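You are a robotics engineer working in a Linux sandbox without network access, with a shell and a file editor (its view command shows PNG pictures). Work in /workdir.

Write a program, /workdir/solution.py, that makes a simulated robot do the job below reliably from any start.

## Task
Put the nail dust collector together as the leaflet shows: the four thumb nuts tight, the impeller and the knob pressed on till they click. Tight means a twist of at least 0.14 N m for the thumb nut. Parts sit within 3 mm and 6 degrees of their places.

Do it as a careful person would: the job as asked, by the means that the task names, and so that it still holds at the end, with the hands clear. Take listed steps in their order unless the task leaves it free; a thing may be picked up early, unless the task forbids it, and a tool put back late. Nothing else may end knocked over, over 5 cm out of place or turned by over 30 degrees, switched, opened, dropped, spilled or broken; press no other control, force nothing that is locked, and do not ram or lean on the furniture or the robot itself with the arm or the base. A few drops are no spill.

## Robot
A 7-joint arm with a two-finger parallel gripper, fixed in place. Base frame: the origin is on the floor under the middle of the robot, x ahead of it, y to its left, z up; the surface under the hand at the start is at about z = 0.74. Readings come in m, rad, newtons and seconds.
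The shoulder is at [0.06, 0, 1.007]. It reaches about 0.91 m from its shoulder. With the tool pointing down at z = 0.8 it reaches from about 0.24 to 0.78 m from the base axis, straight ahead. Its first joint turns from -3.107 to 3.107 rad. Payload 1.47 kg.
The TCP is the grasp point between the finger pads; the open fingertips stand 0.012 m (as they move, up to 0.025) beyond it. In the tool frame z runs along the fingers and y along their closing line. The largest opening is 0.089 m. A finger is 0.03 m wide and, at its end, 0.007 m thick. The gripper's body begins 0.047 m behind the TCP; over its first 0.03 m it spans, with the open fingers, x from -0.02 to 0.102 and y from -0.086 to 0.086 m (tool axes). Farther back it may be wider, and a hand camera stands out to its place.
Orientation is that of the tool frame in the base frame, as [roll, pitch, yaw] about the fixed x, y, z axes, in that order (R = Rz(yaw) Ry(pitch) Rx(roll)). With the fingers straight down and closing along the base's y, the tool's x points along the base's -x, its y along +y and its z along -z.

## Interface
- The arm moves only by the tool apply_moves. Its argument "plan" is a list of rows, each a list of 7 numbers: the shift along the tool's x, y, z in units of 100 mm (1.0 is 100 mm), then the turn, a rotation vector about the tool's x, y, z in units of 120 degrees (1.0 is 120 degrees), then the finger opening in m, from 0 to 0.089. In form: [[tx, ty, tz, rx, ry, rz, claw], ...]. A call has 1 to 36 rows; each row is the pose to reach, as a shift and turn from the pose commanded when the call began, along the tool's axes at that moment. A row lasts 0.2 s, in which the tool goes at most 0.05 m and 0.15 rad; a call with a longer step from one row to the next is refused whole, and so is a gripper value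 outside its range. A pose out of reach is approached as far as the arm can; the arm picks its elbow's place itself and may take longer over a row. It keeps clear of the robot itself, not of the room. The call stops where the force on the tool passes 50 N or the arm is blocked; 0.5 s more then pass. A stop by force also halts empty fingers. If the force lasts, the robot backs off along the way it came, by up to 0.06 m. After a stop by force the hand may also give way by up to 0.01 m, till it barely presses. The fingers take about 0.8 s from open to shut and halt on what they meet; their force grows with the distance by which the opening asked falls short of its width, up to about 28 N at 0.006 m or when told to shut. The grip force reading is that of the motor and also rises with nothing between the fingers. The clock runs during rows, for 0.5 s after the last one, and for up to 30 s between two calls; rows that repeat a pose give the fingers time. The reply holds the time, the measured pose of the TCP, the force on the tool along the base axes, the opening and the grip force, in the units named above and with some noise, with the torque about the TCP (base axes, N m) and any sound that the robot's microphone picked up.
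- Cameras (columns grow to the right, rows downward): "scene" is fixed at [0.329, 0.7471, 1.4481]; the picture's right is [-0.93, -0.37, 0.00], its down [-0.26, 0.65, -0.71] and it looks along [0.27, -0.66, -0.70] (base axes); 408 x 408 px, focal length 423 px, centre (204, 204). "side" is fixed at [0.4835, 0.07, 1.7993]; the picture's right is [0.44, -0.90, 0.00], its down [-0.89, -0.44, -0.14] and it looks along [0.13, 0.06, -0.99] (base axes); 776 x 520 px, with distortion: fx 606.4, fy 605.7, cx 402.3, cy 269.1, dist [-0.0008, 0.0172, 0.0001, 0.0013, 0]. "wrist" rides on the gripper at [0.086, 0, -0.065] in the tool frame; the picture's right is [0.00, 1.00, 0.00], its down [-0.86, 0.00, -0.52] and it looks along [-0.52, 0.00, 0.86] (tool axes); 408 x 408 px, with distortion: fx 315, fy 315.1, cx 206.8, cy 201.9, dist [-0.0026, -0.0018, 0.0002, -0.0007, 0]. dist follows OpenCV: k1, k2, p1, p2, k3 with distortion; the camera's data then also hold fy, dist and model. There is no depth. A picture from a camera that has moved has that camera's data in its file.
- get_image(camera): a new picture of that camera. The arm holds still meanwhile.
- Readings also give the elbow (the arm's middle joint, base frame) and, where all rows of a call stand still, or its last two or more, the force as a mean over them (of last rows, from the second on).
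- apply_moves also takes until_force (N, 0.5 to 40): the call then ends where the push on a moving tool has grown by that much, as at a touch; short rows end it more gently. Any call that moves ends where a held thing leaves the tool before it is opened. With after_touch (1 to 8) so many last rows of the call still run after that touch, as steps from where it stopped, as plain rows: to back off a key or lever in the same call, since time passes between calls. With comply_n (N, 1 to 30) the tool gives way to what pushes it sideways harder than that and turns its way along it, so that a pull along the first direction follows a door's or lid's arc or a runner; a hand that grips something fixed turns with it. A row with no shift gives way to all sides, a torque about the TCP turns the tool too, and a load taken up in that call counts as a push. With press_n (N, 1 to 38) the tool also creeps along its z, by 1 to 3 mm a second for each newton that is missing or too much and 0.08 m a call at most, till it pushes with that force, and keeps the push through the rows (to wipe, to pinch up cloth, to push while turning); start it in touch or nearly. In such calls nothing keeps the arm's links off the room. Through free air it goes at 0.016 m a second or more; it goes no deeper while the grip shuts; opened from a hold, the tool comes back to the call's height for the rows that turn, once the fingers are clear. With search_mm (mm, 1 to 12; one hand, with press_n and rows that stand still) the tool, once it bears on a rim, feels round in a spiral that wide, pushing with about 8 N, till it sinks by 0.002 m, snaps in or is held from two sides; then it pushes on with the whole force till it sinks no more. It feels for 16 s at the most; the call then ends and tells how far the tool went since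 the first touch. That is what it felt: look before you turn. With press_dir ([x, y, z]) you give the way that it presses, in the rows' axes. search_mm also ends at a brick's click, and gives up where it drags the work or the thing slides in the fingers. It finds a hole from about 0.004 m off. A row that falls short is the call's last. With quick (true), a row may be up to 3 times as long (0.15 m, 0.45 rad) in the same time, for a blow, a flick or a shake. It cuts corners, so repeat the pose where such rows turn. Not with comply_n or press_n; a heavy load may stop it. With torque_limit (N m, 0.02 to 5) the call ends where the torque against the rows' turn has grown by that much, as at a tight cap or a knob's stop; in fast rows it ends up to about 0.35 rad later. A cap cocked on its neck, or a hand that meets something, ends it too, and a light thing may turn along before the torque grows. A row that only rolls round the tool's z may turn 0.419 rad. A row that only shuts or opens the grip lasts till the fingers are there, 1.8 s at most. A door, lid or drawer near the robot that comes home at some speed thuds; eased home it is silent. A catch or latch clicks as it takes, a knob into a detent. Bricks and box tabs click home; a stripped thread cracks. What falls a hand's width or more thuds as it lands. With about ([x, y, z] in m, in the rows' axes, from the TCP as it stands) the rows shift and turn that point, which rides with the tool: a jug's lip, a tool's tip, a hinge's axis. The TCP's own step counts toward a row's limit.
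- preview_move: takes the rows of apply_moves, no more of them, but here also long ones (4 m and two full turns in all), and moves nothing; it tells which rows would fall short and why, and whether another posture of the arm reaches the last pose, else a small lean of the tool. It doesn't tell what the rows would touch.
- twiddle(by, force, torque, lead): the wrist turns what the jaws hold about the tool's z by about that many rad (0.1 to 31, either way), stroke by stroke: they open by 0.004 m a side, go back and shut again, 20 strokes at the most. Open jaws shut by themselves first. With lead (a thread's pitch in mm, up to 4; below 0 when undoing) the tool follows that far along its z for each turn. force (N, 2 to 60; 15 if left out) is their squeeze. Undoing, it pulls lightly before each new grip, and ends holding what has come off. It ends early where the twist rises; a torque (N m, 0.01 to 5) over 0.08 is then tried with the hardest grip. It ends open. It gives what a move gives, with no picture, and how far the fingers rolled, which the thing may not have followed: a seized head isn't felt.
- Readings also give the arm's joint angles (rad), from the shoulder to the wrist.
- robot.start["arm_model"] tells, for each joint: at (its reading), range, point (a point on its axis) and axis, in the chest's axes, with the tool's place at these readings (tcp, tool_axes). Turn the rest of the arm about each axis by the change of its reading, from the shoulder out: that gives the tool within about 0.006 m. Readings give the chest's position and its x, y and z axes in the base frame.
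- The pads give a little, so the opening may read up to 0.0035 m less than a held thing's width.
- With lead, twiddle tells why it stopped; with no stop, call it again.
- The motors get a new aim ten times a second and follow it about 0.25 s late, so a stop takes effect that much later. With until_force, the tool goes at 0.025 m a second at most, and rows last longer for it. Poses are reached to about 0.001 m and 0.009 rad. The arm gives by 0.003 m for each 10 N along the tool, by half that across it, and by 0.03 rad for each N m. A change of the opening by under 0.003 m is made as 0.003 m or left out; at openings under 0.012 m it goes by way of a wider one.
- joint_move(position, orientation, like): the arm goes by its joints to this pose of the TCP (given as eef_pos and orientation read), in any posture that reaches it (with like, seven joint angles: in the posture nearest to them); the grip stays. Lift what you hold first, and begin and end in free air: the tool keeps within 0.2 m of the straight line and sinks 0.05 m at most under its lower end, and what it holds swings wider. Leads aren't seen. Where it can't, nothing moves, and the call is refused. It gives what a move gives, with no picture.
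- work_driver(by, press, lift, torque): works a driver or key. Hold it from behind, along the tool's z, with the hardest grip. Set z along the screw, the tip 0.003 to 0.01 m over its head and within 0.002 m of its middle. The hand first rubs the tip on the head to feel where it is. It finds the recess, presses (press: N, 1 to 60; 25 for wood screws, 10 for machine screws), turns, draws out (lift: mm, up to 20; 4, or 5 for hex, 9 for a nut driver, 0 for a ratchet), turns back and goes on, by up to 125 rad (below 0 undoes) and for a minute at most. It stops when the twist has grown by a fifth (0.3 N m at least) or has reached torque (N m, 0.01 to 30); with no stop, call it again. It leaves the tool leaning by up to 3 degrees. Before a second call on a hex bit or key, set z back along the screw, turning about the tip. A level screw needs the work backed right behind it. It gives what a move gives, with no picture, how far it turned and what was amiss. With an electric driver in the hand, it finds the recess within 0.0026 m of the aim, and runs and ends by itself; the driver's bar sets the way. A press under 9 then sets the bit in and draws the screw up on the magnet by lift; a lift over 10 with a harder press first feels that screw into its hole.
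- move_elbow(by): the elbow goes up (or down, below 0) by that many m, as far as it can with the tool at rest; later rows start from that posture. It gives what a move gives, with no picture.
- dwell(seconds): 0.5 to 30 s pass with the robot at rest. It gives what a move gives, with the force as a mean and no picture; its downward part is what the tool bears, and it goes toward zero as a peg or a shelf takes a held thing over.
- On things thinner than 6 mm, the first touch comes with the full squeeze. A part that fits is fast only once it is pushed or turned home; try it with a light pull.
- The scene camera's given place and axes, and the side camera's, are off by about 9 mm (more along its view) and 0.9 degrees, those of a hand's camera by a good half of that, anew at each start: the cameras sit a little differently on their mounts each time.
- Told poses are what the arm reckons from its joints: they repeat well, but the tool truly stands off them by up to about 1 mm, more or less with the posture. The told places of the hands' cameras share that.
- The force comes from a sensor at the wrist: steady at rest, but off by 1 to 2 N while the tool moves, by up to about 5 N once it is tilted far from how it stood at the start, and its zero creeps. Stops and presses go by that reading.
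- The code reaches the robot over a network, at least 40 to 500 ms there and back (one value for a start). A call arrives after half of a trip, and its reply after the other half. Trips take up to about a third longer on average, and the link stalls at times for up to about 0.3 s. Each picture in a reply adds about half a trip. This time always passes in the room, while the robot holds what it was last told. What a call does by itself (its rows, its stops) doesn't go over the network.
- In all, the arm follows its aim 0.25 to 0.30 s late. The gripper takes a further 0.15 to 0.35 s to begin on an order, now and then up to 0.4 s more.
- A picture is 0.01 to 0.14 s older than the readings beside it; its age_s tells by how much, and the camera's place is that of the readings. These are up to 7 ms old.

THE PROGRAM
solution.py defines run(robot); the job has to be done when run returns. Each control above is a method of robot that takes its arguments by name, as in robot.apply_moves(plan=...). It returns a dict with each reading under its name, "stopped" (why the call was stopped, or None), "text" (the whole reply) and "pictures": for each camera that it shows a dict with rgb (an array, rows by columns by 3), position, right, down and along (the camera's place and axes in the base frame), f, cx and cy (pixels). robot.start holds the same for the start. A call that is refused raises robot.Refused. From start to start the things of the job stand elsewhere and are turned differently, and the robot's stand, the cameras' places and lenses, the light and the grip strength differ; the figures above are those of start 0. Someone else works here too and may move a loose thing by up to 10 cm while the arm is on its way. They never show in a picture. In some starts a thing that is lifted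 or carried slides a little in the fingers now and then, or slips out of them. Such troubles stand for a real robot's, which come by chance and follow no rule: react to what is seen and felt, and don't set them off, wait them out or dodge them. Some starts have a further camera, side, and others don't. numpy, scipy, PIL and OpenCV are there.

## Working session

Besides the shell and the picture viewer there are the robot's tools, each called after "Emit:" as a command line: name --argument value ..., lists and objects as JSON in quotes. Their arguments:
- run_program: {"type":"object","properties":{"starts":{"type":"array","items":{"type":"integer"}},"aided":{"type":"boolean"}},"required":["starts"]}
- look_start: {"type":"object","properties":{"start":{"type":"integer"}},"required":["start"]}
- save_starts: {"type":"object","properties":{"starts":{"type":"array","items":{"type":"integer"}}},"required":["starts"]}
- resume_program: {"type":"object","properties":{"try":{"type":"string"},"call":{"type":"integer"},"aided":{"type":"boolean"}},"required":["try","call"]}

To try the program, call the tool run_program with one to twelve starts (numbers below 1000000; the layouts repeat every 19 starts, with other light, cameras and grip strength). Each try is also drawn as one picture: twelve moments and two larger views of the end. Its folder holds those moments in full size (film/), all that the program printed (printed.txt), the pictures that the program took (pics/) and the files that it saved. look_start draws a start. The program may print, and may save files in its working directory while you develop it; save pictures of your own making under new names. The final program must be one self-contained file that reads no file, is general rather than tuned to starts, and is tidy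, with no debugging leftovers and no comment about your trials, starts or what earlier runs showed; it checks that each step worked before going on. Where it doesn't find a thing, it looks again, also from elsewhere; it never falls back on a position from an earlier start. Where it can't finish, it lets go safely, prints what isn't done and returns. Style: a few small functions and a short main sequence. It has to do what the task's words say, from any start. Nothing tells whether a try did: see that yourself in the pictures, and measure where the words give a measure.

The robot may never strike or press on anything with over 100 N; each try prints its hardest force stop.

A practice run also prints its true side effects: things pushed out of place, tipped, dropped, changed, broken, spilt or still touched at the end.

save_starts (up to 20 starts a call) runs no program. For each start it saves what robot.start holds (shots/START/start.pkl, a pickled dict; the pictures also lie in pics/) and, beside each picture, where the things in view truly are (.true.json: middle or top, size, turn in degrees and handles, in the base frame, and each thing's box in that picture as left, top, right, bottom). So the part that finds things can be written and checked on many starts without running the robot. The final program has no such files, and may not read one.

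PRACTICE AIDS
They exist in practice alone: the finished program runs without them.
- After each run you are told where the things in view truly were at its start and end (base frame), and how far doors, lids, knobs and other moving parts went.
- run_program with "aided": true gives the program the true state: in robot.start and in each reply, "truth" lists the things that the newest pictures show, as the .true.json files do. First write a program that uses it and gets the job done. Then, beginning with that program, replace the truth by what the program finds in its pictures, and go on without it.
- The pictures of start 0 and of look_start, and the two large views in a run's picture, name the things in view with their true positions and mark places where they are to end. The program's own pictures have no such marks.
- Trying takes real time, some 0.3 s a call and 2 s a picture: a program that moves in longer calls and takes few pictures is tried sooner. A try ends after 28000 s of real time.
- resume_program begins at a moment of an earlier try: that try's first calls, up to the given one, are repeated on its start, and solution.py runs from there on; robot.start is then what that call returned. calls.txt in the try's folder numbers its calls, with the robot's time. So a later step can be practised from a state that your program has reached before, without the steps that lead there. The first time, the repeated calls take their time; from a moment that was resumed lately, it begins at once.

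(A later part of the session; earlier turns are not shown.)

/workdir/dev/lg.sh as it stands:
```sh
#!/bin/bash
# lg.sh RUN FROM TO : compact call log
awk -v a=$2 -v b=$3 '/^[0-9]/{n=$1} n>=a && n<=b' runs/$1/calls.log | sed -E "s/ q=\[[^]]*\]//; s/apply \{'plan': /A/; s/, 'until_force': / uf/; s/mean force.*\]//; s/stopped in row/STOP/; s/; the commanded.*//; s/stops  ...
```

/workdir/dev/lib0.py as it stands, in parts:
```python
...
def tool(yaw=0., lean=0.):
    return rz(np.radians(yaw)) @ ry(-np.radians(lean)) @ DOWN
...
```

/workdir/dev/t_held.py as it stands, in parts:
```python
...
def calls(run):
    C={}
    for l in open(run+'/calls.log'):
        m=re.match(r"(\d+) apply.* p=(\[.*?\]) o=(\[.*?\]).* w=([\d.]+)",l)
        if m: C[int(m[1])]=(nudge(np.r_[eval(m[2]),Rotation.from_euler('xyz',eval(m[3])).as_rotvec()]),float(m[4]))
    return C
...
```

```bash
cd /workdir; cat > dev/ev.sh <<'EOF'
#!/bin/bash
# ev.sh RUN [tail] : events
awk '/^[0-9]/{n=$1} /inspect#|^>>|^drop|^==/{print n": "$0}' runs/$1/calls.log | grep -v "DEV DROP" | sed -E 's/ +inspect//; s/, /,/g; s/ at \[[^]]*\]//; s/ [0-9]+s$//; s/Setback: //; s/: stopped in.*left the tool.*/ LEFT/' | cut -c1-${3:-130} | tail -${2:-30}
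EOF
chmod +x dev/ev.sh; for s in 4 7 8; do echo "=== $s"; dev/ev.sh 025_start$s 200 | sed -n '/== 4/,$p' | grep -v None | head -48; done
```

```text
=== 4
92: == 4 call 92 t=257.2 real=581
98: drop impeller 0.88
112:#34 impeller -> impeller [0.6597,0.1815,0.8133] y-30 t25 truth[0.659,0.182,0.814] y-121.0 t23
112: >> rearrange impeller
127:#37 impeller -> impeller [0.4809,0.364,0.7609] y84 t0 truth[0.48,0.365,0.761] y-151.0 t0
133: drop impeller 0.74
147:#43 impeller -> impeller_L [0.6213,0.2577,0.7997] y-82 t41 truth[0.62,0.258,0.8] y-169.0 t54
147: >> tip_back impeller_L
147: >> rearrange impeller_L
149: >> the impeller is not where it was.
161:#49 impeller -> impeller_L [0.6215,0.2573,0.7991] y-85 t43 truth[0.62,0.258,0.8] y-169.0 t54
161: >> tip_back impeller_L
161: >> rearrange impeller_L
165: >> something is in the hand's way.
177:#55 impeller -> impeller_L [0.6211,0.2567,0.7992] y-82 t42 truth[0.62,0.258,0.8] y-169.0 t55
177: >> tip_back impeller_L
177: >> rearrange impeller_L
179: >> the impeller is not where it was.
191:#61 impeller -> impeller_L [0.6225,0.2549,0.7991] y-85 t37 truth[0.62,0.258,0.8] y-169.0 t55
191: >> tip_back impeller_L
191: >> rearrange impeller_L
195: >> something is in the hand's way.
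224:#74 impeller -> impeller_L [0.6173,0.2597,0.7915] y-86 t36 truth[0.62,0.258,0.8] y-169.0 t55
224: >> tip_back impeller_L
224: >> rearrange impeller_L
228: >> something is in the hand's way.
274:#96 impeller -> impeller_L [0.6217,0.2572,0.8012] y-84 t35 truth[0.62,0.257,0.8] y-169.0 t56
274: >> tip_back impeller_L
274: >> rearrange impeller_L
278: >> something is in the hand's way.
324:#118 impeller -> impeller_L [0.622,0.2559,0.7992] y-85 t34 truth[0.62,0.257,0.8] y-169.0 t56
324: >> tip_back impeller_L
324: >> rearrange impeller_L
326: >> the impeller is not where it was.
394: >> no impeller was found.
452:#179 impeller -> impeller_L [0.6141,0.2586,0.8023] y-36 t32 truth[0.62,0.257,0.8] y-169.0 t56
452: >> tip_back impeller_L
452: >> rearrange impeller_L
454: >> the impeller is not where it was.
483: >> Traceback (most recent call last):
483: >> end call 483 real 3415
=== 7
112: == 4 call 112 t=303.2 real=617
118: drop impeller 0.78
132:#43 impeller -> impeller_I [0.5819,0.2639,0.7622] y-23 t0 truth[0.584,0.264,0.763] y135.0 t175
132: >> tip_back impeller_I
148:#46 impeller -> impeller_I [0.5394,0.3346,0.761] y-156 t0 truth[0.541,0.335,0.761] y174.0 t180
148: >> tip_back impeller_I
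164:#49 impeller -> impeller_I [0.5389,0.331,0.7612] y158 t0 truth[0.54,0.331,0.761] y-47.0 t180
164: >> tip_back impeller_I
180:#52 impeller -> impeller_I [0.5563,0.3435,0.7613] y-139 t0 truth[0.557,0.344,0.761] y132.0 t180
180: >> tip_back impeller_I
196:#55 impeller -> impeller_I [0.5276,0.3232,0.7615] y-153 t0 truth[0.529,0.323,0.761] y-109.0 t180
196: >> tip_back impeller_I
212:#58 impeller -> impeller_I [0.5497,0.341,0.7612] y-136 t0 truth[0.551,0.342,0.761] y91.0 t180
212: >> tip_back impeller_I
228:#61 impeller -> impeller_I [0.5425,0.3183,0.7615] y-169 t0 truth[0.544,0.319,0.761] y-142.0 t180
228: >> tip_back impeller_I
244:#64 impeller -> impeller_I [0.5488,0.3303,0.7617] y-156 t0 truth[0.551,0.331,0.761] y3.0 t180
244: >> the impeller could not be taken in a fitting grip.
304: >> tip_back impeller_I
320:#95 impeller -> impeller_I [0.53,0.3268,0.7617] y153 t0 truth[0.531,0.327,0.761] y146.0 t180
320: >> tip_back impeller_I
339:#98 impeller -> impeller_I [0.5278,0.3333,0.7612] y-90 t0 truth[0.529,0.334,0.761] y-41.0 t180
339: >> tip_back impeller_I
355:#101 impeller -> impeller_I [0.5171,0.3267,0.7612] y-93 t0 truth[0.518,0.327,0.761] y103.0 t180
355: >> tip_back impeller_I
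371:#104 impeller -> impeller_I [0.507,0.3236,0.7617] y-158 t0 truth[0.508,0.324,0.761] y-109.0 t180
371: >> tip_back impeller_I
387:#107 impeller -> impeller_I [0.5188,0.3235,0.7615] y-165 t0 truth[0.52,0.324,0.761] y105.0 t180
387: >> tip_back impeller_I
403:#110 impeller -> impeller_I [0.5073,0.3279,0.7613] y-153 t0 truth[0.509,0.328,0.761] y-111.0 t180
403: >> tip_back impeller_I
419:#113 impeller -> impeller_I [0.5116,0.321,0.7614] y159 t0 truth[0.513,0.322,0.761] y60.0 t180
419: >> the impeller could not be taken in a fitting grip.
437:#121 thumb nut -> thumb nut [0.5727,0.3136,0.7531] y0 t0 truth[0.574,0.314,0.754] y148.0 t0
437: >> tip_back impeller_I
446: >> Traceback (most recent call last):
446: >> end call 446 real 3407
=== 8
117: == 4 call 117 t=341.9 real=693
123: drop impeller 0.68
137:#43 impeller -> impeller [0.5539,0.2995,0.7796] y94 t31 truth[0.554,0.301,0.777] y-134.0 t30
137: >> rearrange impeller
152:#46 impeller -> impeller [0.4284,0.4148,0.762] y48 t0 truth[0.429,0.416,0.761] y-72.0 t0
158: drop impeller 0.9
172:#52 impeller -> impeller [0.6184,0.2144,0.8078] y-84 t23 truth[0.619,0.215,0.807] y-130.0 t27
172: >> rearrange impeller
188:#55 impeller -> impeller [0.4288,0.4144,0.7619] y150 t0 truth[0.429,0.416,0.761] y-13.0 t0
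194: drop impeller 0.68
208:#61 impeller -> impeller_L [0.5995,0.3037,0.7768] y-83 t41 truth[0.6,0.305,0.773] y71.0 t136
208: >> tip_back impeller_L
208: >> rearrange impeller_L
213: >> something is in the hand's way.
257:#83 impeller -> impeller_I [0.5996,0.304,0.7742] y-83 t41 truth[0.6,0.305,0.773] y71.0 t136
257: >> tip_back impeller_I
257: >> rearrange impeller_I
273:#86 impeller -> impeller_I [0.4297,0.4167,0.7619] y-121 t0 truth[0.431,0.418,0.761] y-20.0 t180
273: >> tip_back impeller_I
289:#89 impeller -> impeller_I [0.4766,0.3685,0.7628] y158 t0 truth[0.477,0.37,0.761] y-161.0 t180
289: >> tip_back impeller_I
305:#92 impeller -> impeller_I [0.4951,0.3733,0.7632] y-115 t0 truth[0.496,0.375,0.761] y70.0 t180
305: >> tip_back impeller_I
321:#95 impeller -> impeller_I [0.4825,0.3666,0.7633] y145 t0 truth[0.483,0.368,0.761] y100.0 t180
321: >> tip_back impeller_I
337:#98 impeller -> impeller_I [0.5022,0.3767,0.7631] y-149 t0 truth[0.503,0.378,0.761] y-98.0 t180
337: >> tip_back impeller_I
353:#101 impeller -> impeller_I [0.4989,0.3569,0.7639] y151 t0 truth[0.499,0.358,0.761] y46.0 t180
353: >> tip_back impeller_I
361: >> the arm was stopped LEFT
387:#114 impeller -> impeller_I [0.514,0.3989,0.7697] y22 t27 truth[0.514,0.4,0.767] y-119.0 t152
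387: >> tip_back impeller_I
387: >> rearrange impeller_I
403:#117 impeller -> impeller_I [0.4293,0.415,0.7634] y145 t0 truth[0.43,0.416,0.761] y21.0 t180
403: >> tip_back impeller_I
410: >> the arm was stopped LEFT
432:#128 impeller -> impeller_I [0.443,0.381,0.7631] y135 t0 truth[0.443,0.382,0.761] y15.0 t180
432: >> tip_back impeller_I
448:#131 impeller -> impeller_I [0.4915,0.3975,0.7633] y159 t0 truth[0.492,0.399,0.761] y-96.0 t180
448: >> tip_back impeller_I
464:#134 impeller -> impeller_I [0.4988,0.3752,0.7637] y-112 t0 truth[0.499,0.376,0.761] y59.0 t180
464: >> tip_back impeller_I
469: >> Traceback (most recent call last):
469: >> end call 469 real 3402
```

```bash
cd /workdir && for s in 6 15; do echo "=== $s"; dev/ev.sh 025_start$s 200 | sed -n '/== 3/,$p' | grep -v None | head -42; done
```

```text
=== 6
76: == 3 call 76 t=205.5 real=395
82: drop fan frame 0.75
96:#30 fan frame -> fan frame [0.7044,0.2653,0.7926] y12 t32 truth[0.705,0.266,0.794] y-68.0 t32
151: >> rearrange fan frame
169: drop fan frame 0.69
193:#69 fan frame -> fan frame [0.6496,0.1055,0.783] y79 t22 truth[0.651,0.106,0.784] y-13.0 t22
203:#74 thumb nut -> thumb nut [0.7085,0.2829,0.7528] y0 t0 truth[0.709,0.283,0.754] y109.0 t0
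203: >> rearrange fan frame
229: == 4 call 229 t=846.0 real=1729
235: drop thumb nut 0.63
249:#85 thumb nut -> thumb nut [0.7431,0.2791,0.7498] y0 t0 truth[0.744,0.28,0.754] y-122.0 t180
255: drop thumb nut 0.64
269:#91 thumb nut -> thumb nut_I [0.7443,0.2603,0.754] y0 t0 truth[0.745,0.261,0.754] y-128.0 t180
269: >> tip_back thumb nut_I
269: >> rearrange thumb nut_I
281: >> tip_back thumb nut_I
297:#95 thumb nut -> thumb nut_L [0.5893,0.1474,0.7579] y-94 t0 truth[0.59,0.148,0.759] y-3.0 t90
297: >> tip_back thumb nut_L
312:#98 thumb nut -> thumb nut [0.5666,0.2282,0.7527] y0 t0 truth[0.567,0.229,0.754] y75.0 t0
318: drop thumb nut 0.94
342:#109 thumb nut -> thumb nut_L [0.7403,0.3202,0.7597] y-108 t0 truth[0.742,0.32,0.759] y-19.0 t90
342: >> tip_back thumb nut_L
342: >> rearrange thumb nut_L
342: >> the thumb nut is out of reach.
364:#119 thumb nut -> thumb nut_L [0.7405,0.3199,0.76] y-109 t0 truth[0.742,0.32,0.759] y-19.0 t90
364: >> tip_back thumb nut_L
364: >> rearrange thumb nut_L
364: >> the thumb nut is out of reach.
386:#129 thumb nut -> thumb nut_L [0.7403,0.3199,0.7599] y-109 t0 truth[0.742,0.32,0.759] y-19.0 t90
386: >> tip_back thumb nut_L
386: >> rearrange thumb nut_L
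386: >> the thumb nut is out of reach.
408:#139 thumb nut -> thumb nut_L [0.7402,0.32,0.76] y-109 t0 truth[0.742,0.32,0.759] y-19.0 t90
408: >> tip_back thumb nut_L
408: >> rearrange thumb nut_L
408: >> the thumb nut is out of reach.
430:#149 thumb nut -> thumb nut_L [0.7425,0.3186,0.7608] y-108 t0 truth[0.742,0.32,0.759] y-19.0 t90
430: >> tip_back thumb nut_L
430: >> rearrange thumb nut_L
430: >> the thumb nut is out of reach.
435: >> Traceback (most recent call last):
435: >> end call 435 real 3401
=== 15
71: == 3 call 71 t=213.7 real=405
77: drop fan frame 0.8
101:#33 fan frame -> fan frame [0.6706,0.236,0.7843] y79 t30 truth[0.672,0.236,0.785] y79.0 t29
101: >> rearrange fan frame
118: drop fan frame 0.84
132:#40 fan frame -> fan frame [0.7005,0.2204,0.7792] y17 t0 truth[0.702,0.22,0.78] y17.0 t0
146: == 4 call 146 t=487.7 real=1054
152: drop thumb nut 0.62
166:#50 thumb nut -> thumb nut [0.7172,0.276,0.7505] y0 t0 truth[0.718,0.276,0.754] y170.0 t180
172: drop thumb nut 0.47
186:#56 thumb nut -> thumb nut_I [0.7185,0.2705,0.7576] y-120 t17 truth[0.72,0.27,0.754] y140.0 t180
186: >> tip_back thumb nut_I
186: >> rearrange thumb nut_I
198: >> tip_back thumb nut_I
214:#60 thumb nut -> thumb nut_L [0.5851,0.166,0.7576] y-88 t0 truth[0.587,0.166,0.759] y18.0 t90
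214: >> tip_back thumb nut_L
229:#63 thumb nut -> thumb nut [0.5855,0.1873,0.753] y0 t0 truth[0.587,0.187,0.754] y106.0 t0
235: drop thumb nut 0.74
249:#69 thumb nut -> thumb nut [0.6808,0.2647,0.7534] y0 t0 truth[0.682,0.265,0.754] y-148.0 t0
263: == 5 call 263 t=937.1 real=2003
269: drop thumb nut 0.52
293:#84 thumb nut -> thumb nut [0.5879,0.1882,0.7523] y0 t0 truth[0.589,0.188,0.754] y99.0 t0
299: drop thumb nut 0.81
313:#90 thumb nut -> thumb nut [0.6555,0.1479,0.7725] y-0 t4 truth[0.657,0.148,0.774] y92.0 t0
319: drop thumb nut 0.62
333:#96 thumb nut -> thumb nut [0.6468,0.1529,0.7728] y0 t0 truth[0.648,0.153,0.774] y81.0 t0
347: == 6 call 347 t=1231.6 real=2578
353: drop thumb nut 0.68
388:#116 thumb nut -> thumb nut [0.6486,0.1687,0.7703] y0 t0 truth[0.65,0.168,0.774] y139.0 t180
396: drop thumb nut 0.94
410:#122 thumb nut -> thumb nut_L [0.7345,0.1205,0.7781] y-63 t0 truth[0.736,0.12,0.779] y27.0 t90
410: >> tip_back thumb nut_L
410: >> rearrange thumb nut_L
410: >> the thumb nut is out of reach.
418: >> tip_back thumb nut_L
418: >> rearrange thumb nut_L
418: >> the thumb nut is out of reach.
426: >> tip_back thumb nut_L
426: >> rearrange thumb nut_L
426: >> the thumb nut is out of reach.
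434: >> tip_back thumb nut_L
434: >> rearrange thumb nut_L
```

```bash
cd /workdir && dev/ev.sh 025_start13 200 | sed -n '/== 9/,$p' | head -60; dev/ev.sh 025_start12 200 | sed -n '/== 9/,$p' | grep -v None | head; dev/ev.sh 025_start10 30 | tail -14
```

```text
106: == 9 call 106 t=274.1 real=673
112: drop cover 0.86
138:#42 cover -> cover [0.6906,0.19,0.8202] y-82 t10 truth[0.691,0.189,0.82] y-82.0 t10
138: >> rearrange cover
155: drop cover 0.85
175:#52 cover -> cover [0.7184,0.1636,0.8154] y-89 t3 truth[0.718,0.163,0.815] y-89.0 t3
181: drop cover 0.84
185: >> the base is not where it was.
201:#60 cover -> None
211:#65 cover -> cover [0.6438,0.3495,0.8092] y-65 t6 truth[0.644,0.349,0.809] y-65.0 t6
211: >> rearrange cover
228: drop cover 0.66
242:#72 cover -> None
252:#77 cover -> cover [0.6462,0.2502,0.8301] y-108 t26 truth[0.646,0.249,0.83] y-108.0 t27
262:#82 thumb nut -> thumb nut [0.5388,0.121,0.7537] y0 t0 truth[0.539,0.12,0.754] y-10.0 t0
266:#84 thumb nut -> thumb nut [0.5326,0.2368,0.7512] y0 t0 truth[0.533,0.237,0.754] y-90.0 t0
266: >> rearrange cover
274: >> something is in the hand's way.
278: >> something is in the hand's way.
282: >> something is in the hand's way.
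286: >> something is in the hand's way.
290: >> something is in the hand's way.
294: >> something is in the hand's way.
298: >> something is in the hand's way.
322:#93 thumb nut -> thumb nut [0.5328,0.2379,0.7539] y0 t0 truth[0.533,0.237,0.754] y-90.0 t0
332: >> the base is not where it was.
336: >> something is in the hand's way.
348:#101 cover -> None
358:#106 cover -> cover [0.6085,0.3634,0.7993] y-88 t0 truth[0.609,0.363,0.799] y-88.0 t0
368:#111 thumb nut -> thumb nut [0.5327,0.2381,0.7541] y0 t0 truth[0.533,0.237,0.754] y-90.0 t0
378: >> the base is not where it was.
402: >> the base is not where it was.
402: >> FAILED 10
410: >> end call 410 real 3346
107: == 9 call 107 t=314.6 real=764
113: drop cover 0.66
127:#36 cover -> cover [0.6381,0.1907,0.826] y-89 t18 truth[0.638,0.19,0.826] y-89.0 t18
127: >> rearrange cover
144: drop cover 0.88
172:#49 cover -> cover [0.6184,0.1033,0.8115] y-90 t0 truth[0.618,0.102,0.811] y-90.0 t0
172: == 10 call 172 t=540.1 real=1235
178: drop filter 0.64
202:#60 filter -> filter [0.6557,-0.0578,0.7577] y91 t0 truth[0.656,-0.059,0.758] y-89.0 t0
216: == 11 call 216 t=726.8 real=1595
15: == r call 15 t=39.1 real=117
29: == 10 call 29 t=86.7 real=195
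43: == 11 call 43 t=118.1 real=245
57: == 12 call 57 t=150.2 real=292
63: drop knob 0.93
77:#24 knob -> None
87:#29 knob -> None
91:#31 knob -> None
95:#33 knob -> knob [0.6236,0.021,0.8615] y0 t0 truth[0.623,0.02,0.861] y85.0 t0
101: drop knob 0.55
118: >> the arm was stopped LEFT
130:#42 knob -> knob [0.637,0.0325,0.8606] y-90 t0 truth[0.637,0.032,0.862] y70.0 t0
130: == 13 call 130 t=364.7 real=722
132: >> end call 132 real 736
```

```bash
cd /workdir && dev/lg.sh 025_start13 263 340 200 | cut -c1-190 | head -120 | sed -n '1,24p;52,120p'
```

```text
263 A11 t=874.6 p=[0.5497,0.2024,0.9445] o=[-3.138,-0.208,-0.482] F=[-0.4,-0.3,-0.1] w=0.0887 
264 PIC 83
265 A24 t=880.2 p=[0.5156,0.2723,0.9436] o=[3.141,-0.213,1.412] F=[-0.2,-0.6,0.1] w=0.0887 
266 PIC 84
   inspect#84 thumb nut at [0.532,0.238,0.748] -> thumb nut [0.5326,0.2368,0.7512] y0 t0 truth[0.533,0.237,0.754] y-90.0 t0 13s
>> rearrange cover
267 A24 t=902.4 p=[0.6086,0.1888,0.9437] o=[3.14,-0.459,-0.304] F=[-0.1,0.0,0.1] w=0.0887 
268 PIC 85
   fit#85 cover 0.91 d=[-0.2,-0.2,-0.2] r=[0.1,-0.1,-0.0] at=[0.646,0.2499,0.8299] truth[0.646,0.249,0.83] y-108.0 t27
269 A1 t=903.9 p=[0.6085,0.1889,0.9438] o=[3.14,-0.459,-0.304] F=[-0.2,-0.2,0.3] w=0.0595 
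270 A24 uf5 t=909.3 p=[0.6084,0.1873,0.8661] o=[-3.14,-0.466,-0.306] F=[-0.1,-0.1,0.4] w=0.0595 
271 A1 t=911.3 p=[0.6079,0.1876,0.866] o=[-3.14,-0.462,-0.309] F=[-0.4,0.1,0.0] w=0.0512 
272 A4 uf7 t=912.7 p=[0.6087,0.1874,0.8773] o=[3.138,-0.463,-0.307] F=[-0.4,0.1,-3.2] w=0.0512 
273 A15 t=916.3 p=[0.5883,0.2971,0.9187] o=[3.141,-0.003,0.0] F=[0.1,-0.3,-2.4] w=0.0545 
274 A11 uf5 t=919.1 p=[0.5888,0.2975,0.8758] o=[-3.135,-0.009,0.002] F=[0.1,0.1,-1.6] w=0.0525 STOP 11
>> Setback: something is in the hand's way.
275 A3 t=920.3 p=[0.589,0.2975,0.8763] o=[-3.136,-0.005,0.0] F=[0.0,-0.5,-1.6] w=0.0525 
276 A11 uf7 t=923.1 p=[0.5894,0.2976,0.9202] o=[3.14,-0.001,0.002] F=[-0.2,-0.3,-2.8] w=0.0525 
277 A8 t=930.5 p=[0.643,0.3074,0.9182] o=[3.14,0.004,0.522] F=[-0.3,-0.4,-3.4] w=0.0525 
278 A11 uf5 t=933.4 p=[0.6442,0.3075,0.8741] o=[-3.133,-0.004,0.524] F=[-0.3,-0.4,-2.7] w=0.052 STOP 11
>> Setback: something is in the hand's way.
279 A3 t=934.6 p=[0.6438,0.3072,0.8753] o=[-3.14,-0.005,0.522] F=[0.4,-0.1,-0.7] w=0.052 
280 A12 uf7 t=937.8 p=[0.644,0.3073,0.9192] o=[3.14,0.005,0.52] F=[-0.2,-0.4,-2.8] w=0.052 
281 A8 t=943.9 p=[0.6682,0.2969,0.9191] o=[3.137,0.002,0.002] F=[-0.1,-0.3,-2.9] w=0.052 
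304 A1 t=1021.2 p=[0.6087,0.2967,0.8506] o=[3.138,0.0,0.002] F=[0.0,-0.3,0.1] w=0.0595 
305 A8 t=1023.4 p=[0.6085,0.2982,0.8855] o=[3.138,0.0,0.003] F=[-0.1,-0.7,0.3] w=0.0595 
306 A14 t=1026.9 p=[0.4509,0.1516,1.0321] o=[3.135,0.003,0.363] F=[-0.2,-0.3,0.1] w=0.06 
307 A23 t=1032.8 p=[0.6493,-0.1101,1.0932] o=[3.133,-0.434,-0.176] F=[0.2,-0.1,0.1] w=0.0887 
308 PIC 86
309 A18 t=1037.2 p=[0.6502,0.1485,1.0874] o=[3.136,-0.431,0.246] F=[-0.2,-0.3,0.3] w=0.0887 
310 PIC 87
311 A17 t=1041.4 p=[0.6508,0.4278,1.0891] o=[3.133,-0.435,0.632] F=[-0.2,-0.1,0.5] w=0.0887 
312 PIC 88
313 A32 t=1050.8 p=[0.649,-0.1099,1.0918] o=[3.14,-0.436,-0.182] F=[-0.6,0.1,0.3] w=0.0887 
314 PIC 89
315 A18 t=1055.3 p=[0.6501,0.1484,1.0893] o=[3.133,-0.433,0.251] F=[-0.2,-0.3,0.0] w=0.0887 
316 PIC 90
317 A17 t=1059.5 p=[0.6509,0.4276,1.0904] o=[3.138,-0.436,0.63] F=[-0.3,-0.4,0.7] w=0.0887 
318 PIC 91
319 A17 t=1063.9 p=[0.5511,0.2016,0.8925] o=[3.141,-0.215,-0.48] F=[-0.1,-0.1,0.3] w=0.0887 
320 PIC 92
321 A35 t=1071.8 p=[0.5178,0.274,0.8925] o=[3.141,-0.211,2.454] F=[0.4,-0.3,-0.1] w=0.0887 
322 PIC 93
   inspect#93 thumb nut at [0.534,0.238,0.748] -> thumb nut [0.5328,0.2379,0.7539] y0 t0 truth[0.533,0.237,0.754] y-90.0 t0 32s
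323 A32 t=1097.8 p=[0.6041,0.2975,0.8928] o=[-3.14,0.002,0.007] F=[-0.3,-0.5,0.3] w=0.0887 
324 PIC 94
   fit#94 cover 0.93 d=[-0.2,-0.1,-0.3] r=[0.0,0.2,-0.1] at=[0.6031,0.3676,0.7991] truth[0.604,0.367,0.799] y-90.0 t0
325 A1 t=1099.5 p=[0.604,0.2975,0.8928] o=[-3.14,0.002,0.007] F=[-0.2,-0.5,0.1] w=0.06 
326 A18 uf5 t=1103.8 p=[0.6035,0.2971,0.8376] o=[-3.141,0.004,-0.002] F=[-0.1,-0.2,0.3] w=0.0595 
327 A1 t=1105.5 p=[0.6035,0.2972,0.8379] o=[-3.14,0.002,0.0] F=[0.5,-0.4,0.1] w=0.0512 
328 A4 uf7 t=1106.9 p=[0.6033,0.2976,0.8498] o=[3.138,0.003,0.0] F=[0.0,-0.4,-2.8] w=0.0512 
329 A20 t=1111.6 p=[0.7188,0.0827,0.9181] o=[3.14,0.0,0.0] F=[-0.1,-0.2,-2.8] w=0.0512 
330 PIC 95
   fit#95 cover 0.97 d=[-0.4,-0.2,-0.4] r=[0.3,-0.0,0.2] at=[0.7183,0.1528,0.879] truth[0.718,0.152,0.879] y-90.0 t0
   fit#95 cover 0.89 d=[0.6,-0.1,-0.1] r=[0.6,-0.0,0.2] at=[0.7193,0.1529,0.8793] truth[0.718,0.152,0.879] y-90.0 t0
   fit#95 cover 0.97 d=[-0.5,-0.2,-0.5] r=[0.4,-0.0,0.2] at=[0.7182,0.1528,0.8789] truth[0.718,0.152,0.879] y-90.0 t0
   fit#95 base 0.20 d=[0.2,-0.0,-0.0] r=[0.0,0.0,0.0] at=[0.7181,0.1532,0.7818] truth[0.718,0.152,0.782] y-90.0 t0
   fit#95 base 0.22 d=[0.4,-2.8,-0.0] r=[0.0,0.0,0.2] at=[0.7183,0.1504,0.7818] truth[0.718,0.152,0.782] y-90.0 t0
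331 A11 uf5 t=1115.1 p=[0.7177,0.0833,0.8675] o=[3.14,0.0,0.0] F=[0.0,-0.1,-2.4] w=0.0512 
332 PIC 96
   fit#96 cover 0.97 d=[0.2,-0.2,-0.0] r=[-0.0,0.0,-0.0] at=[0.7174,0.1532,0.8283] truth[0.718,0.153,0.829] y-90.0 t0
   fit#96 cover 0.97 d=[-0.4,-0.3,-0.2] r=[-0.1,-0.0,-0.0] at=[0.7168,0.1531,0.8282] truth[0.718,0.153,0.829] y-90.0 t0
   fit#96 cover 0.89 d=[-0.1,-0.1,0.2] r=[0.6,-0.6,0.3] at=[0.7171,0.1532,0.8286] truth[0.718,0.153,0.829] y-90.0 t0
   fit#96 base 0.00 d=[0.0,0.0,0.0] r=[0.0,0.0,0.0] at=[0.7179,0.1532,0.7818] truth[0.718,0.152,0.782] y-90.0 t0
   fit#96 base 0.00 d=[0.0,0.0,0.0] r=[0.0,0.0,0.0] at=[0.7179,0.1532,0.7818] truth[0.718,0.152,0.782] y-90.0 t0
>> Setback: the base is not where it was.
333 A3 t=1116.8 p=[0.718,0.0834,0.868] o=[3.14,0.0,0.0] F=[0.0,-0.7,-2.3] w=0.0512 
334 A13 uf7 t=1120.1 p=[0.7175,0.0833,0.9196] o=[3.14,0.0,0.0] F=[0.1,-0.5,-2.9] w=0.0512 
335 A16 t=1129.9 p=[0.6081,0.2984,0.9176] o=[3.135,0.0,0.0] F=[-0.2,-0.7,-2.9] w=0.0512 
336 A11 uf5 t=1133.4 p=[0.6077,0.2983,0.8651] o=[3.138,0.005,-0.009] F=[-0.1,0.3,1.0] w=0.0 STOP 11: the held thing left the tool
>> Setback: something is in the hand's way.
337 A3 t=1134.6 p=[0.6079,0.2981,0.8652] o=[3.137,0.007,-0.011] F=[-0.2,-0.4,0.7] w=0.0 
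338 A27 t=1140.6 p=[0.4509,0.1494,1.0301] o=[3.14,0.002,0.363] F=[-0.3,-0.2,0.4] w=0.0 
339 A23 t=1146.9 p=[0.6494,-0.1102,1.0899] o=[-3.14,-0.436,-0.181] F=[-0.3,-0.4,0.1] w=0.0887 
340 PIC 97
```

```bash
cd /workdir && dev/lg.sh 025_start10 95 132 190 | grep -v "fit#" | head -50
```

```text
95 PIC 33
   inspect#33 knob at [0.625,0.086,0.748] -> knob [0.6236,0.021,0.8615] y0 t0 truth[0.623,0.02,0.861] y85.0 t0 8s
96 A14 t=295.0 p=[0.6236,0.0203,0.9098] o=[3.14,0.0,0.267] F=[0.2,0.0,0.1] w=0.0887 
97 PIC 34
98 A1 t=296.7 p=[0.6236,0.0202,0.9097] o=[3.14,0.0,0.267] F=[0.1,0.1,0.1] w=0.0328 
99 A10 uf5 t=299.3 p=[0.6232,0.02,0.8794] o=[3.14,0.0,0.267] F=[-0.1,0.2,0.2] w=0.0328 
100 A1 t=300.7 p=[0.6231,0.0201,0.8791] o=[3.14,0.002,0.259] F=[-0.1,0.1,0.1] w=0.0252 
101 A3 uf7 t=301.9 p=[0.6231,0.0198,0.8918] o=[3.14,0.0,0.259] F=[-0.2,0.2,-0.4] w=0.0252 
drop knob 0.55
102 A5 t=303.6 p=[0.6382,0.0313,0.9057] o=[3.14,0.0,0.007] F=[-0.3,-0.2,-0.1] w=0.0252 
103 PIC 35
104 A3 uf5 t=305.1 p=[0.6386,0.0317,0.8993] o=[3.14,0.002,0.0] F=[-0.2,-0.5,-0.6] w=0.0252 
105 PIC 36
106 A22 uf3 t=309.8 p=[0.6375,0.0317,0.8804] o=[3.14,0.0,0.0] F=[0.1,0.0,0.4] w=0.0252 STOP 19
107 A1 t=310.9 p=[0.6375,0.0316,0.8804] o=[3.14,0.0,0.0] F=[-0.2,-0.2,0.1] w=0.0339 
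108 A8 t=313.1 p=[0.6374,0.032,0.9157] o=[3.14,0.0,0.0] F=[0.0,0.0,-0.1] w=0.0339 
109 PIC 37
110 A1 t=314.9 p=[0.6374,0.0319,0.9154] o=[3.14,0.0,0.0] F=[-0.1,0.0,-0.1] w=0.0 
111 A3 t=316.1 p=[0.6379,0.032,0.9057] o=[-3.135,0.002,0.061] F=[-0.2,0.1,0.2] w=0.0 
112 A1 uf5 t=316.9 p=[0.638,0.0319,0.9029] o=[-3.136,0.002,0.061] F=[-0.2,-0.4,-0.1] w=0.0 
113 A13 uf3 t=319.6 p=[0.6377,0.0317,0.8958] o=[-3.136,0.002,0.059] F=[-0.4,0.1,0.4] w=0.0 STOP 11
115 A10,'press_n': 12,'press_dir': [0.002,0.006,1.0],'comply_n': 2 t=323.8 p=[0.6371,0.0318,0.8958] o=[-3.14,0.0,0.059] F=[0.0,-0.3,0.7] w=0.0 
116 A10,'press_n': 25,'press_dir': [-0.0,0.002,1.0],'comply_n': 2 t=326.4 p=[0.6381,0.0316,0.8952] o=[3.138,-0.009,0.057] F=[-2.3,-0.4,25.1] w=0.0 
117 A10,'press_n': 38,'press_dir': [-0.009,-0.004,1.0],'comply_n': 2 t=329.0 p=[0.6378,0.0318,0.8942] o=[3.14,-0.007,0.057] F=[0.0,0.0,38.5] w=0.0  / heard: snap
118 A12 t=331.0 p=[0.6291,0.0311,0.9041] o=[-3.141,0.033,0.057] F=[-0.2,-0.2,-0.1] w=0.0 STOP 8: the held thing left the tool
>> Setback: the arm was stopped: STOP 8: the held thing left the tool
119 A3 t=332.2 p=[0.6291,0.031,0.904] o=[-3.141,0.033,0.057] F=[-0.1,-0.1,-0.2] w=0.0 
120 A16 t=336.0 p=[0.4503,0.1493,1.0303] o=[-3.142,-0.002,0.365] F=[-0.2,-0.1,-0.2] w=0.0 
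121 A27 t=343.1 p=[0.6001,-0.1626,1.0896] o=[-3.141,-0.435,-0.286] F=[-0.4,0.2,-0.1] w=0.0887 
122 PIC 38
123 A19 t=347.6 p=[0.6002,0.0965,1.0899] o=[3.142,-0.433,0.176] F=[-0.3,-0.1,-0.3] w=0.0887 
124 PIC 39
125 A18 t=351.9 p=[0.601,0.374,1.09] o=[3.14,-0.437,0.606] F=[-0.4,0.2,0.3] w=0.0887 
126 PIC 40
127 A25 t=359.3 p=[0.6382,-0.0078,0.9727] o=[-3.14,-0.211,-0.88] F=[-0.4,-0.1,0.3] w=0.0887 
128 PIC 41
129 A23 t=364.7 p=[0.6353,0.0721,0.9725] o=[3.14,-0.208,1.002] F=[-0.7,-0.3,0.3] w=0.0887 
130 PIC 42
   inspect#42 knob at [0.637,0.033,0.854] -> knob [0.637,0.0325,0.8606] y-90 t0 truth[0.637,0.032,0.862] y70.0 t0 6s
== 13 call 130 t=364.7 real=722
131 A3 t=371.5 p=[0.6354,0.0721,0.9726] o=[3.14,-0.208,1.0] F=[-0.7,-0.2,0.2] w=0.0887 
132 A13 t=374.8 p=[0.451,0.1495,1.0302] o=[-3.14,0.0,0.362] F=[-0.3,-0.1,0.0] w=0.0887 
>> end call 132 real 736
```

```bash
cd /workdir; wc -l src/*.py; ls runs | tail -15
```

```text
   73 src/a_geometry.py
  212 src/b_parts.py
   73 src/c_hand.py
  339 src/d_vision.py
  131 src/e_arm.py
   97 src/f_plan.py
  165 src/g_job.py
  152 src/h_handle.py
  206 src/i_steps.py
 1448 total
024_start6
024_start7
024_start8
025_start1
025_start10
025_start12
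025_start13
025_start15
025_start18
025_start3
025_start4
025_start5
025_start6
025_start7
025_start8
```

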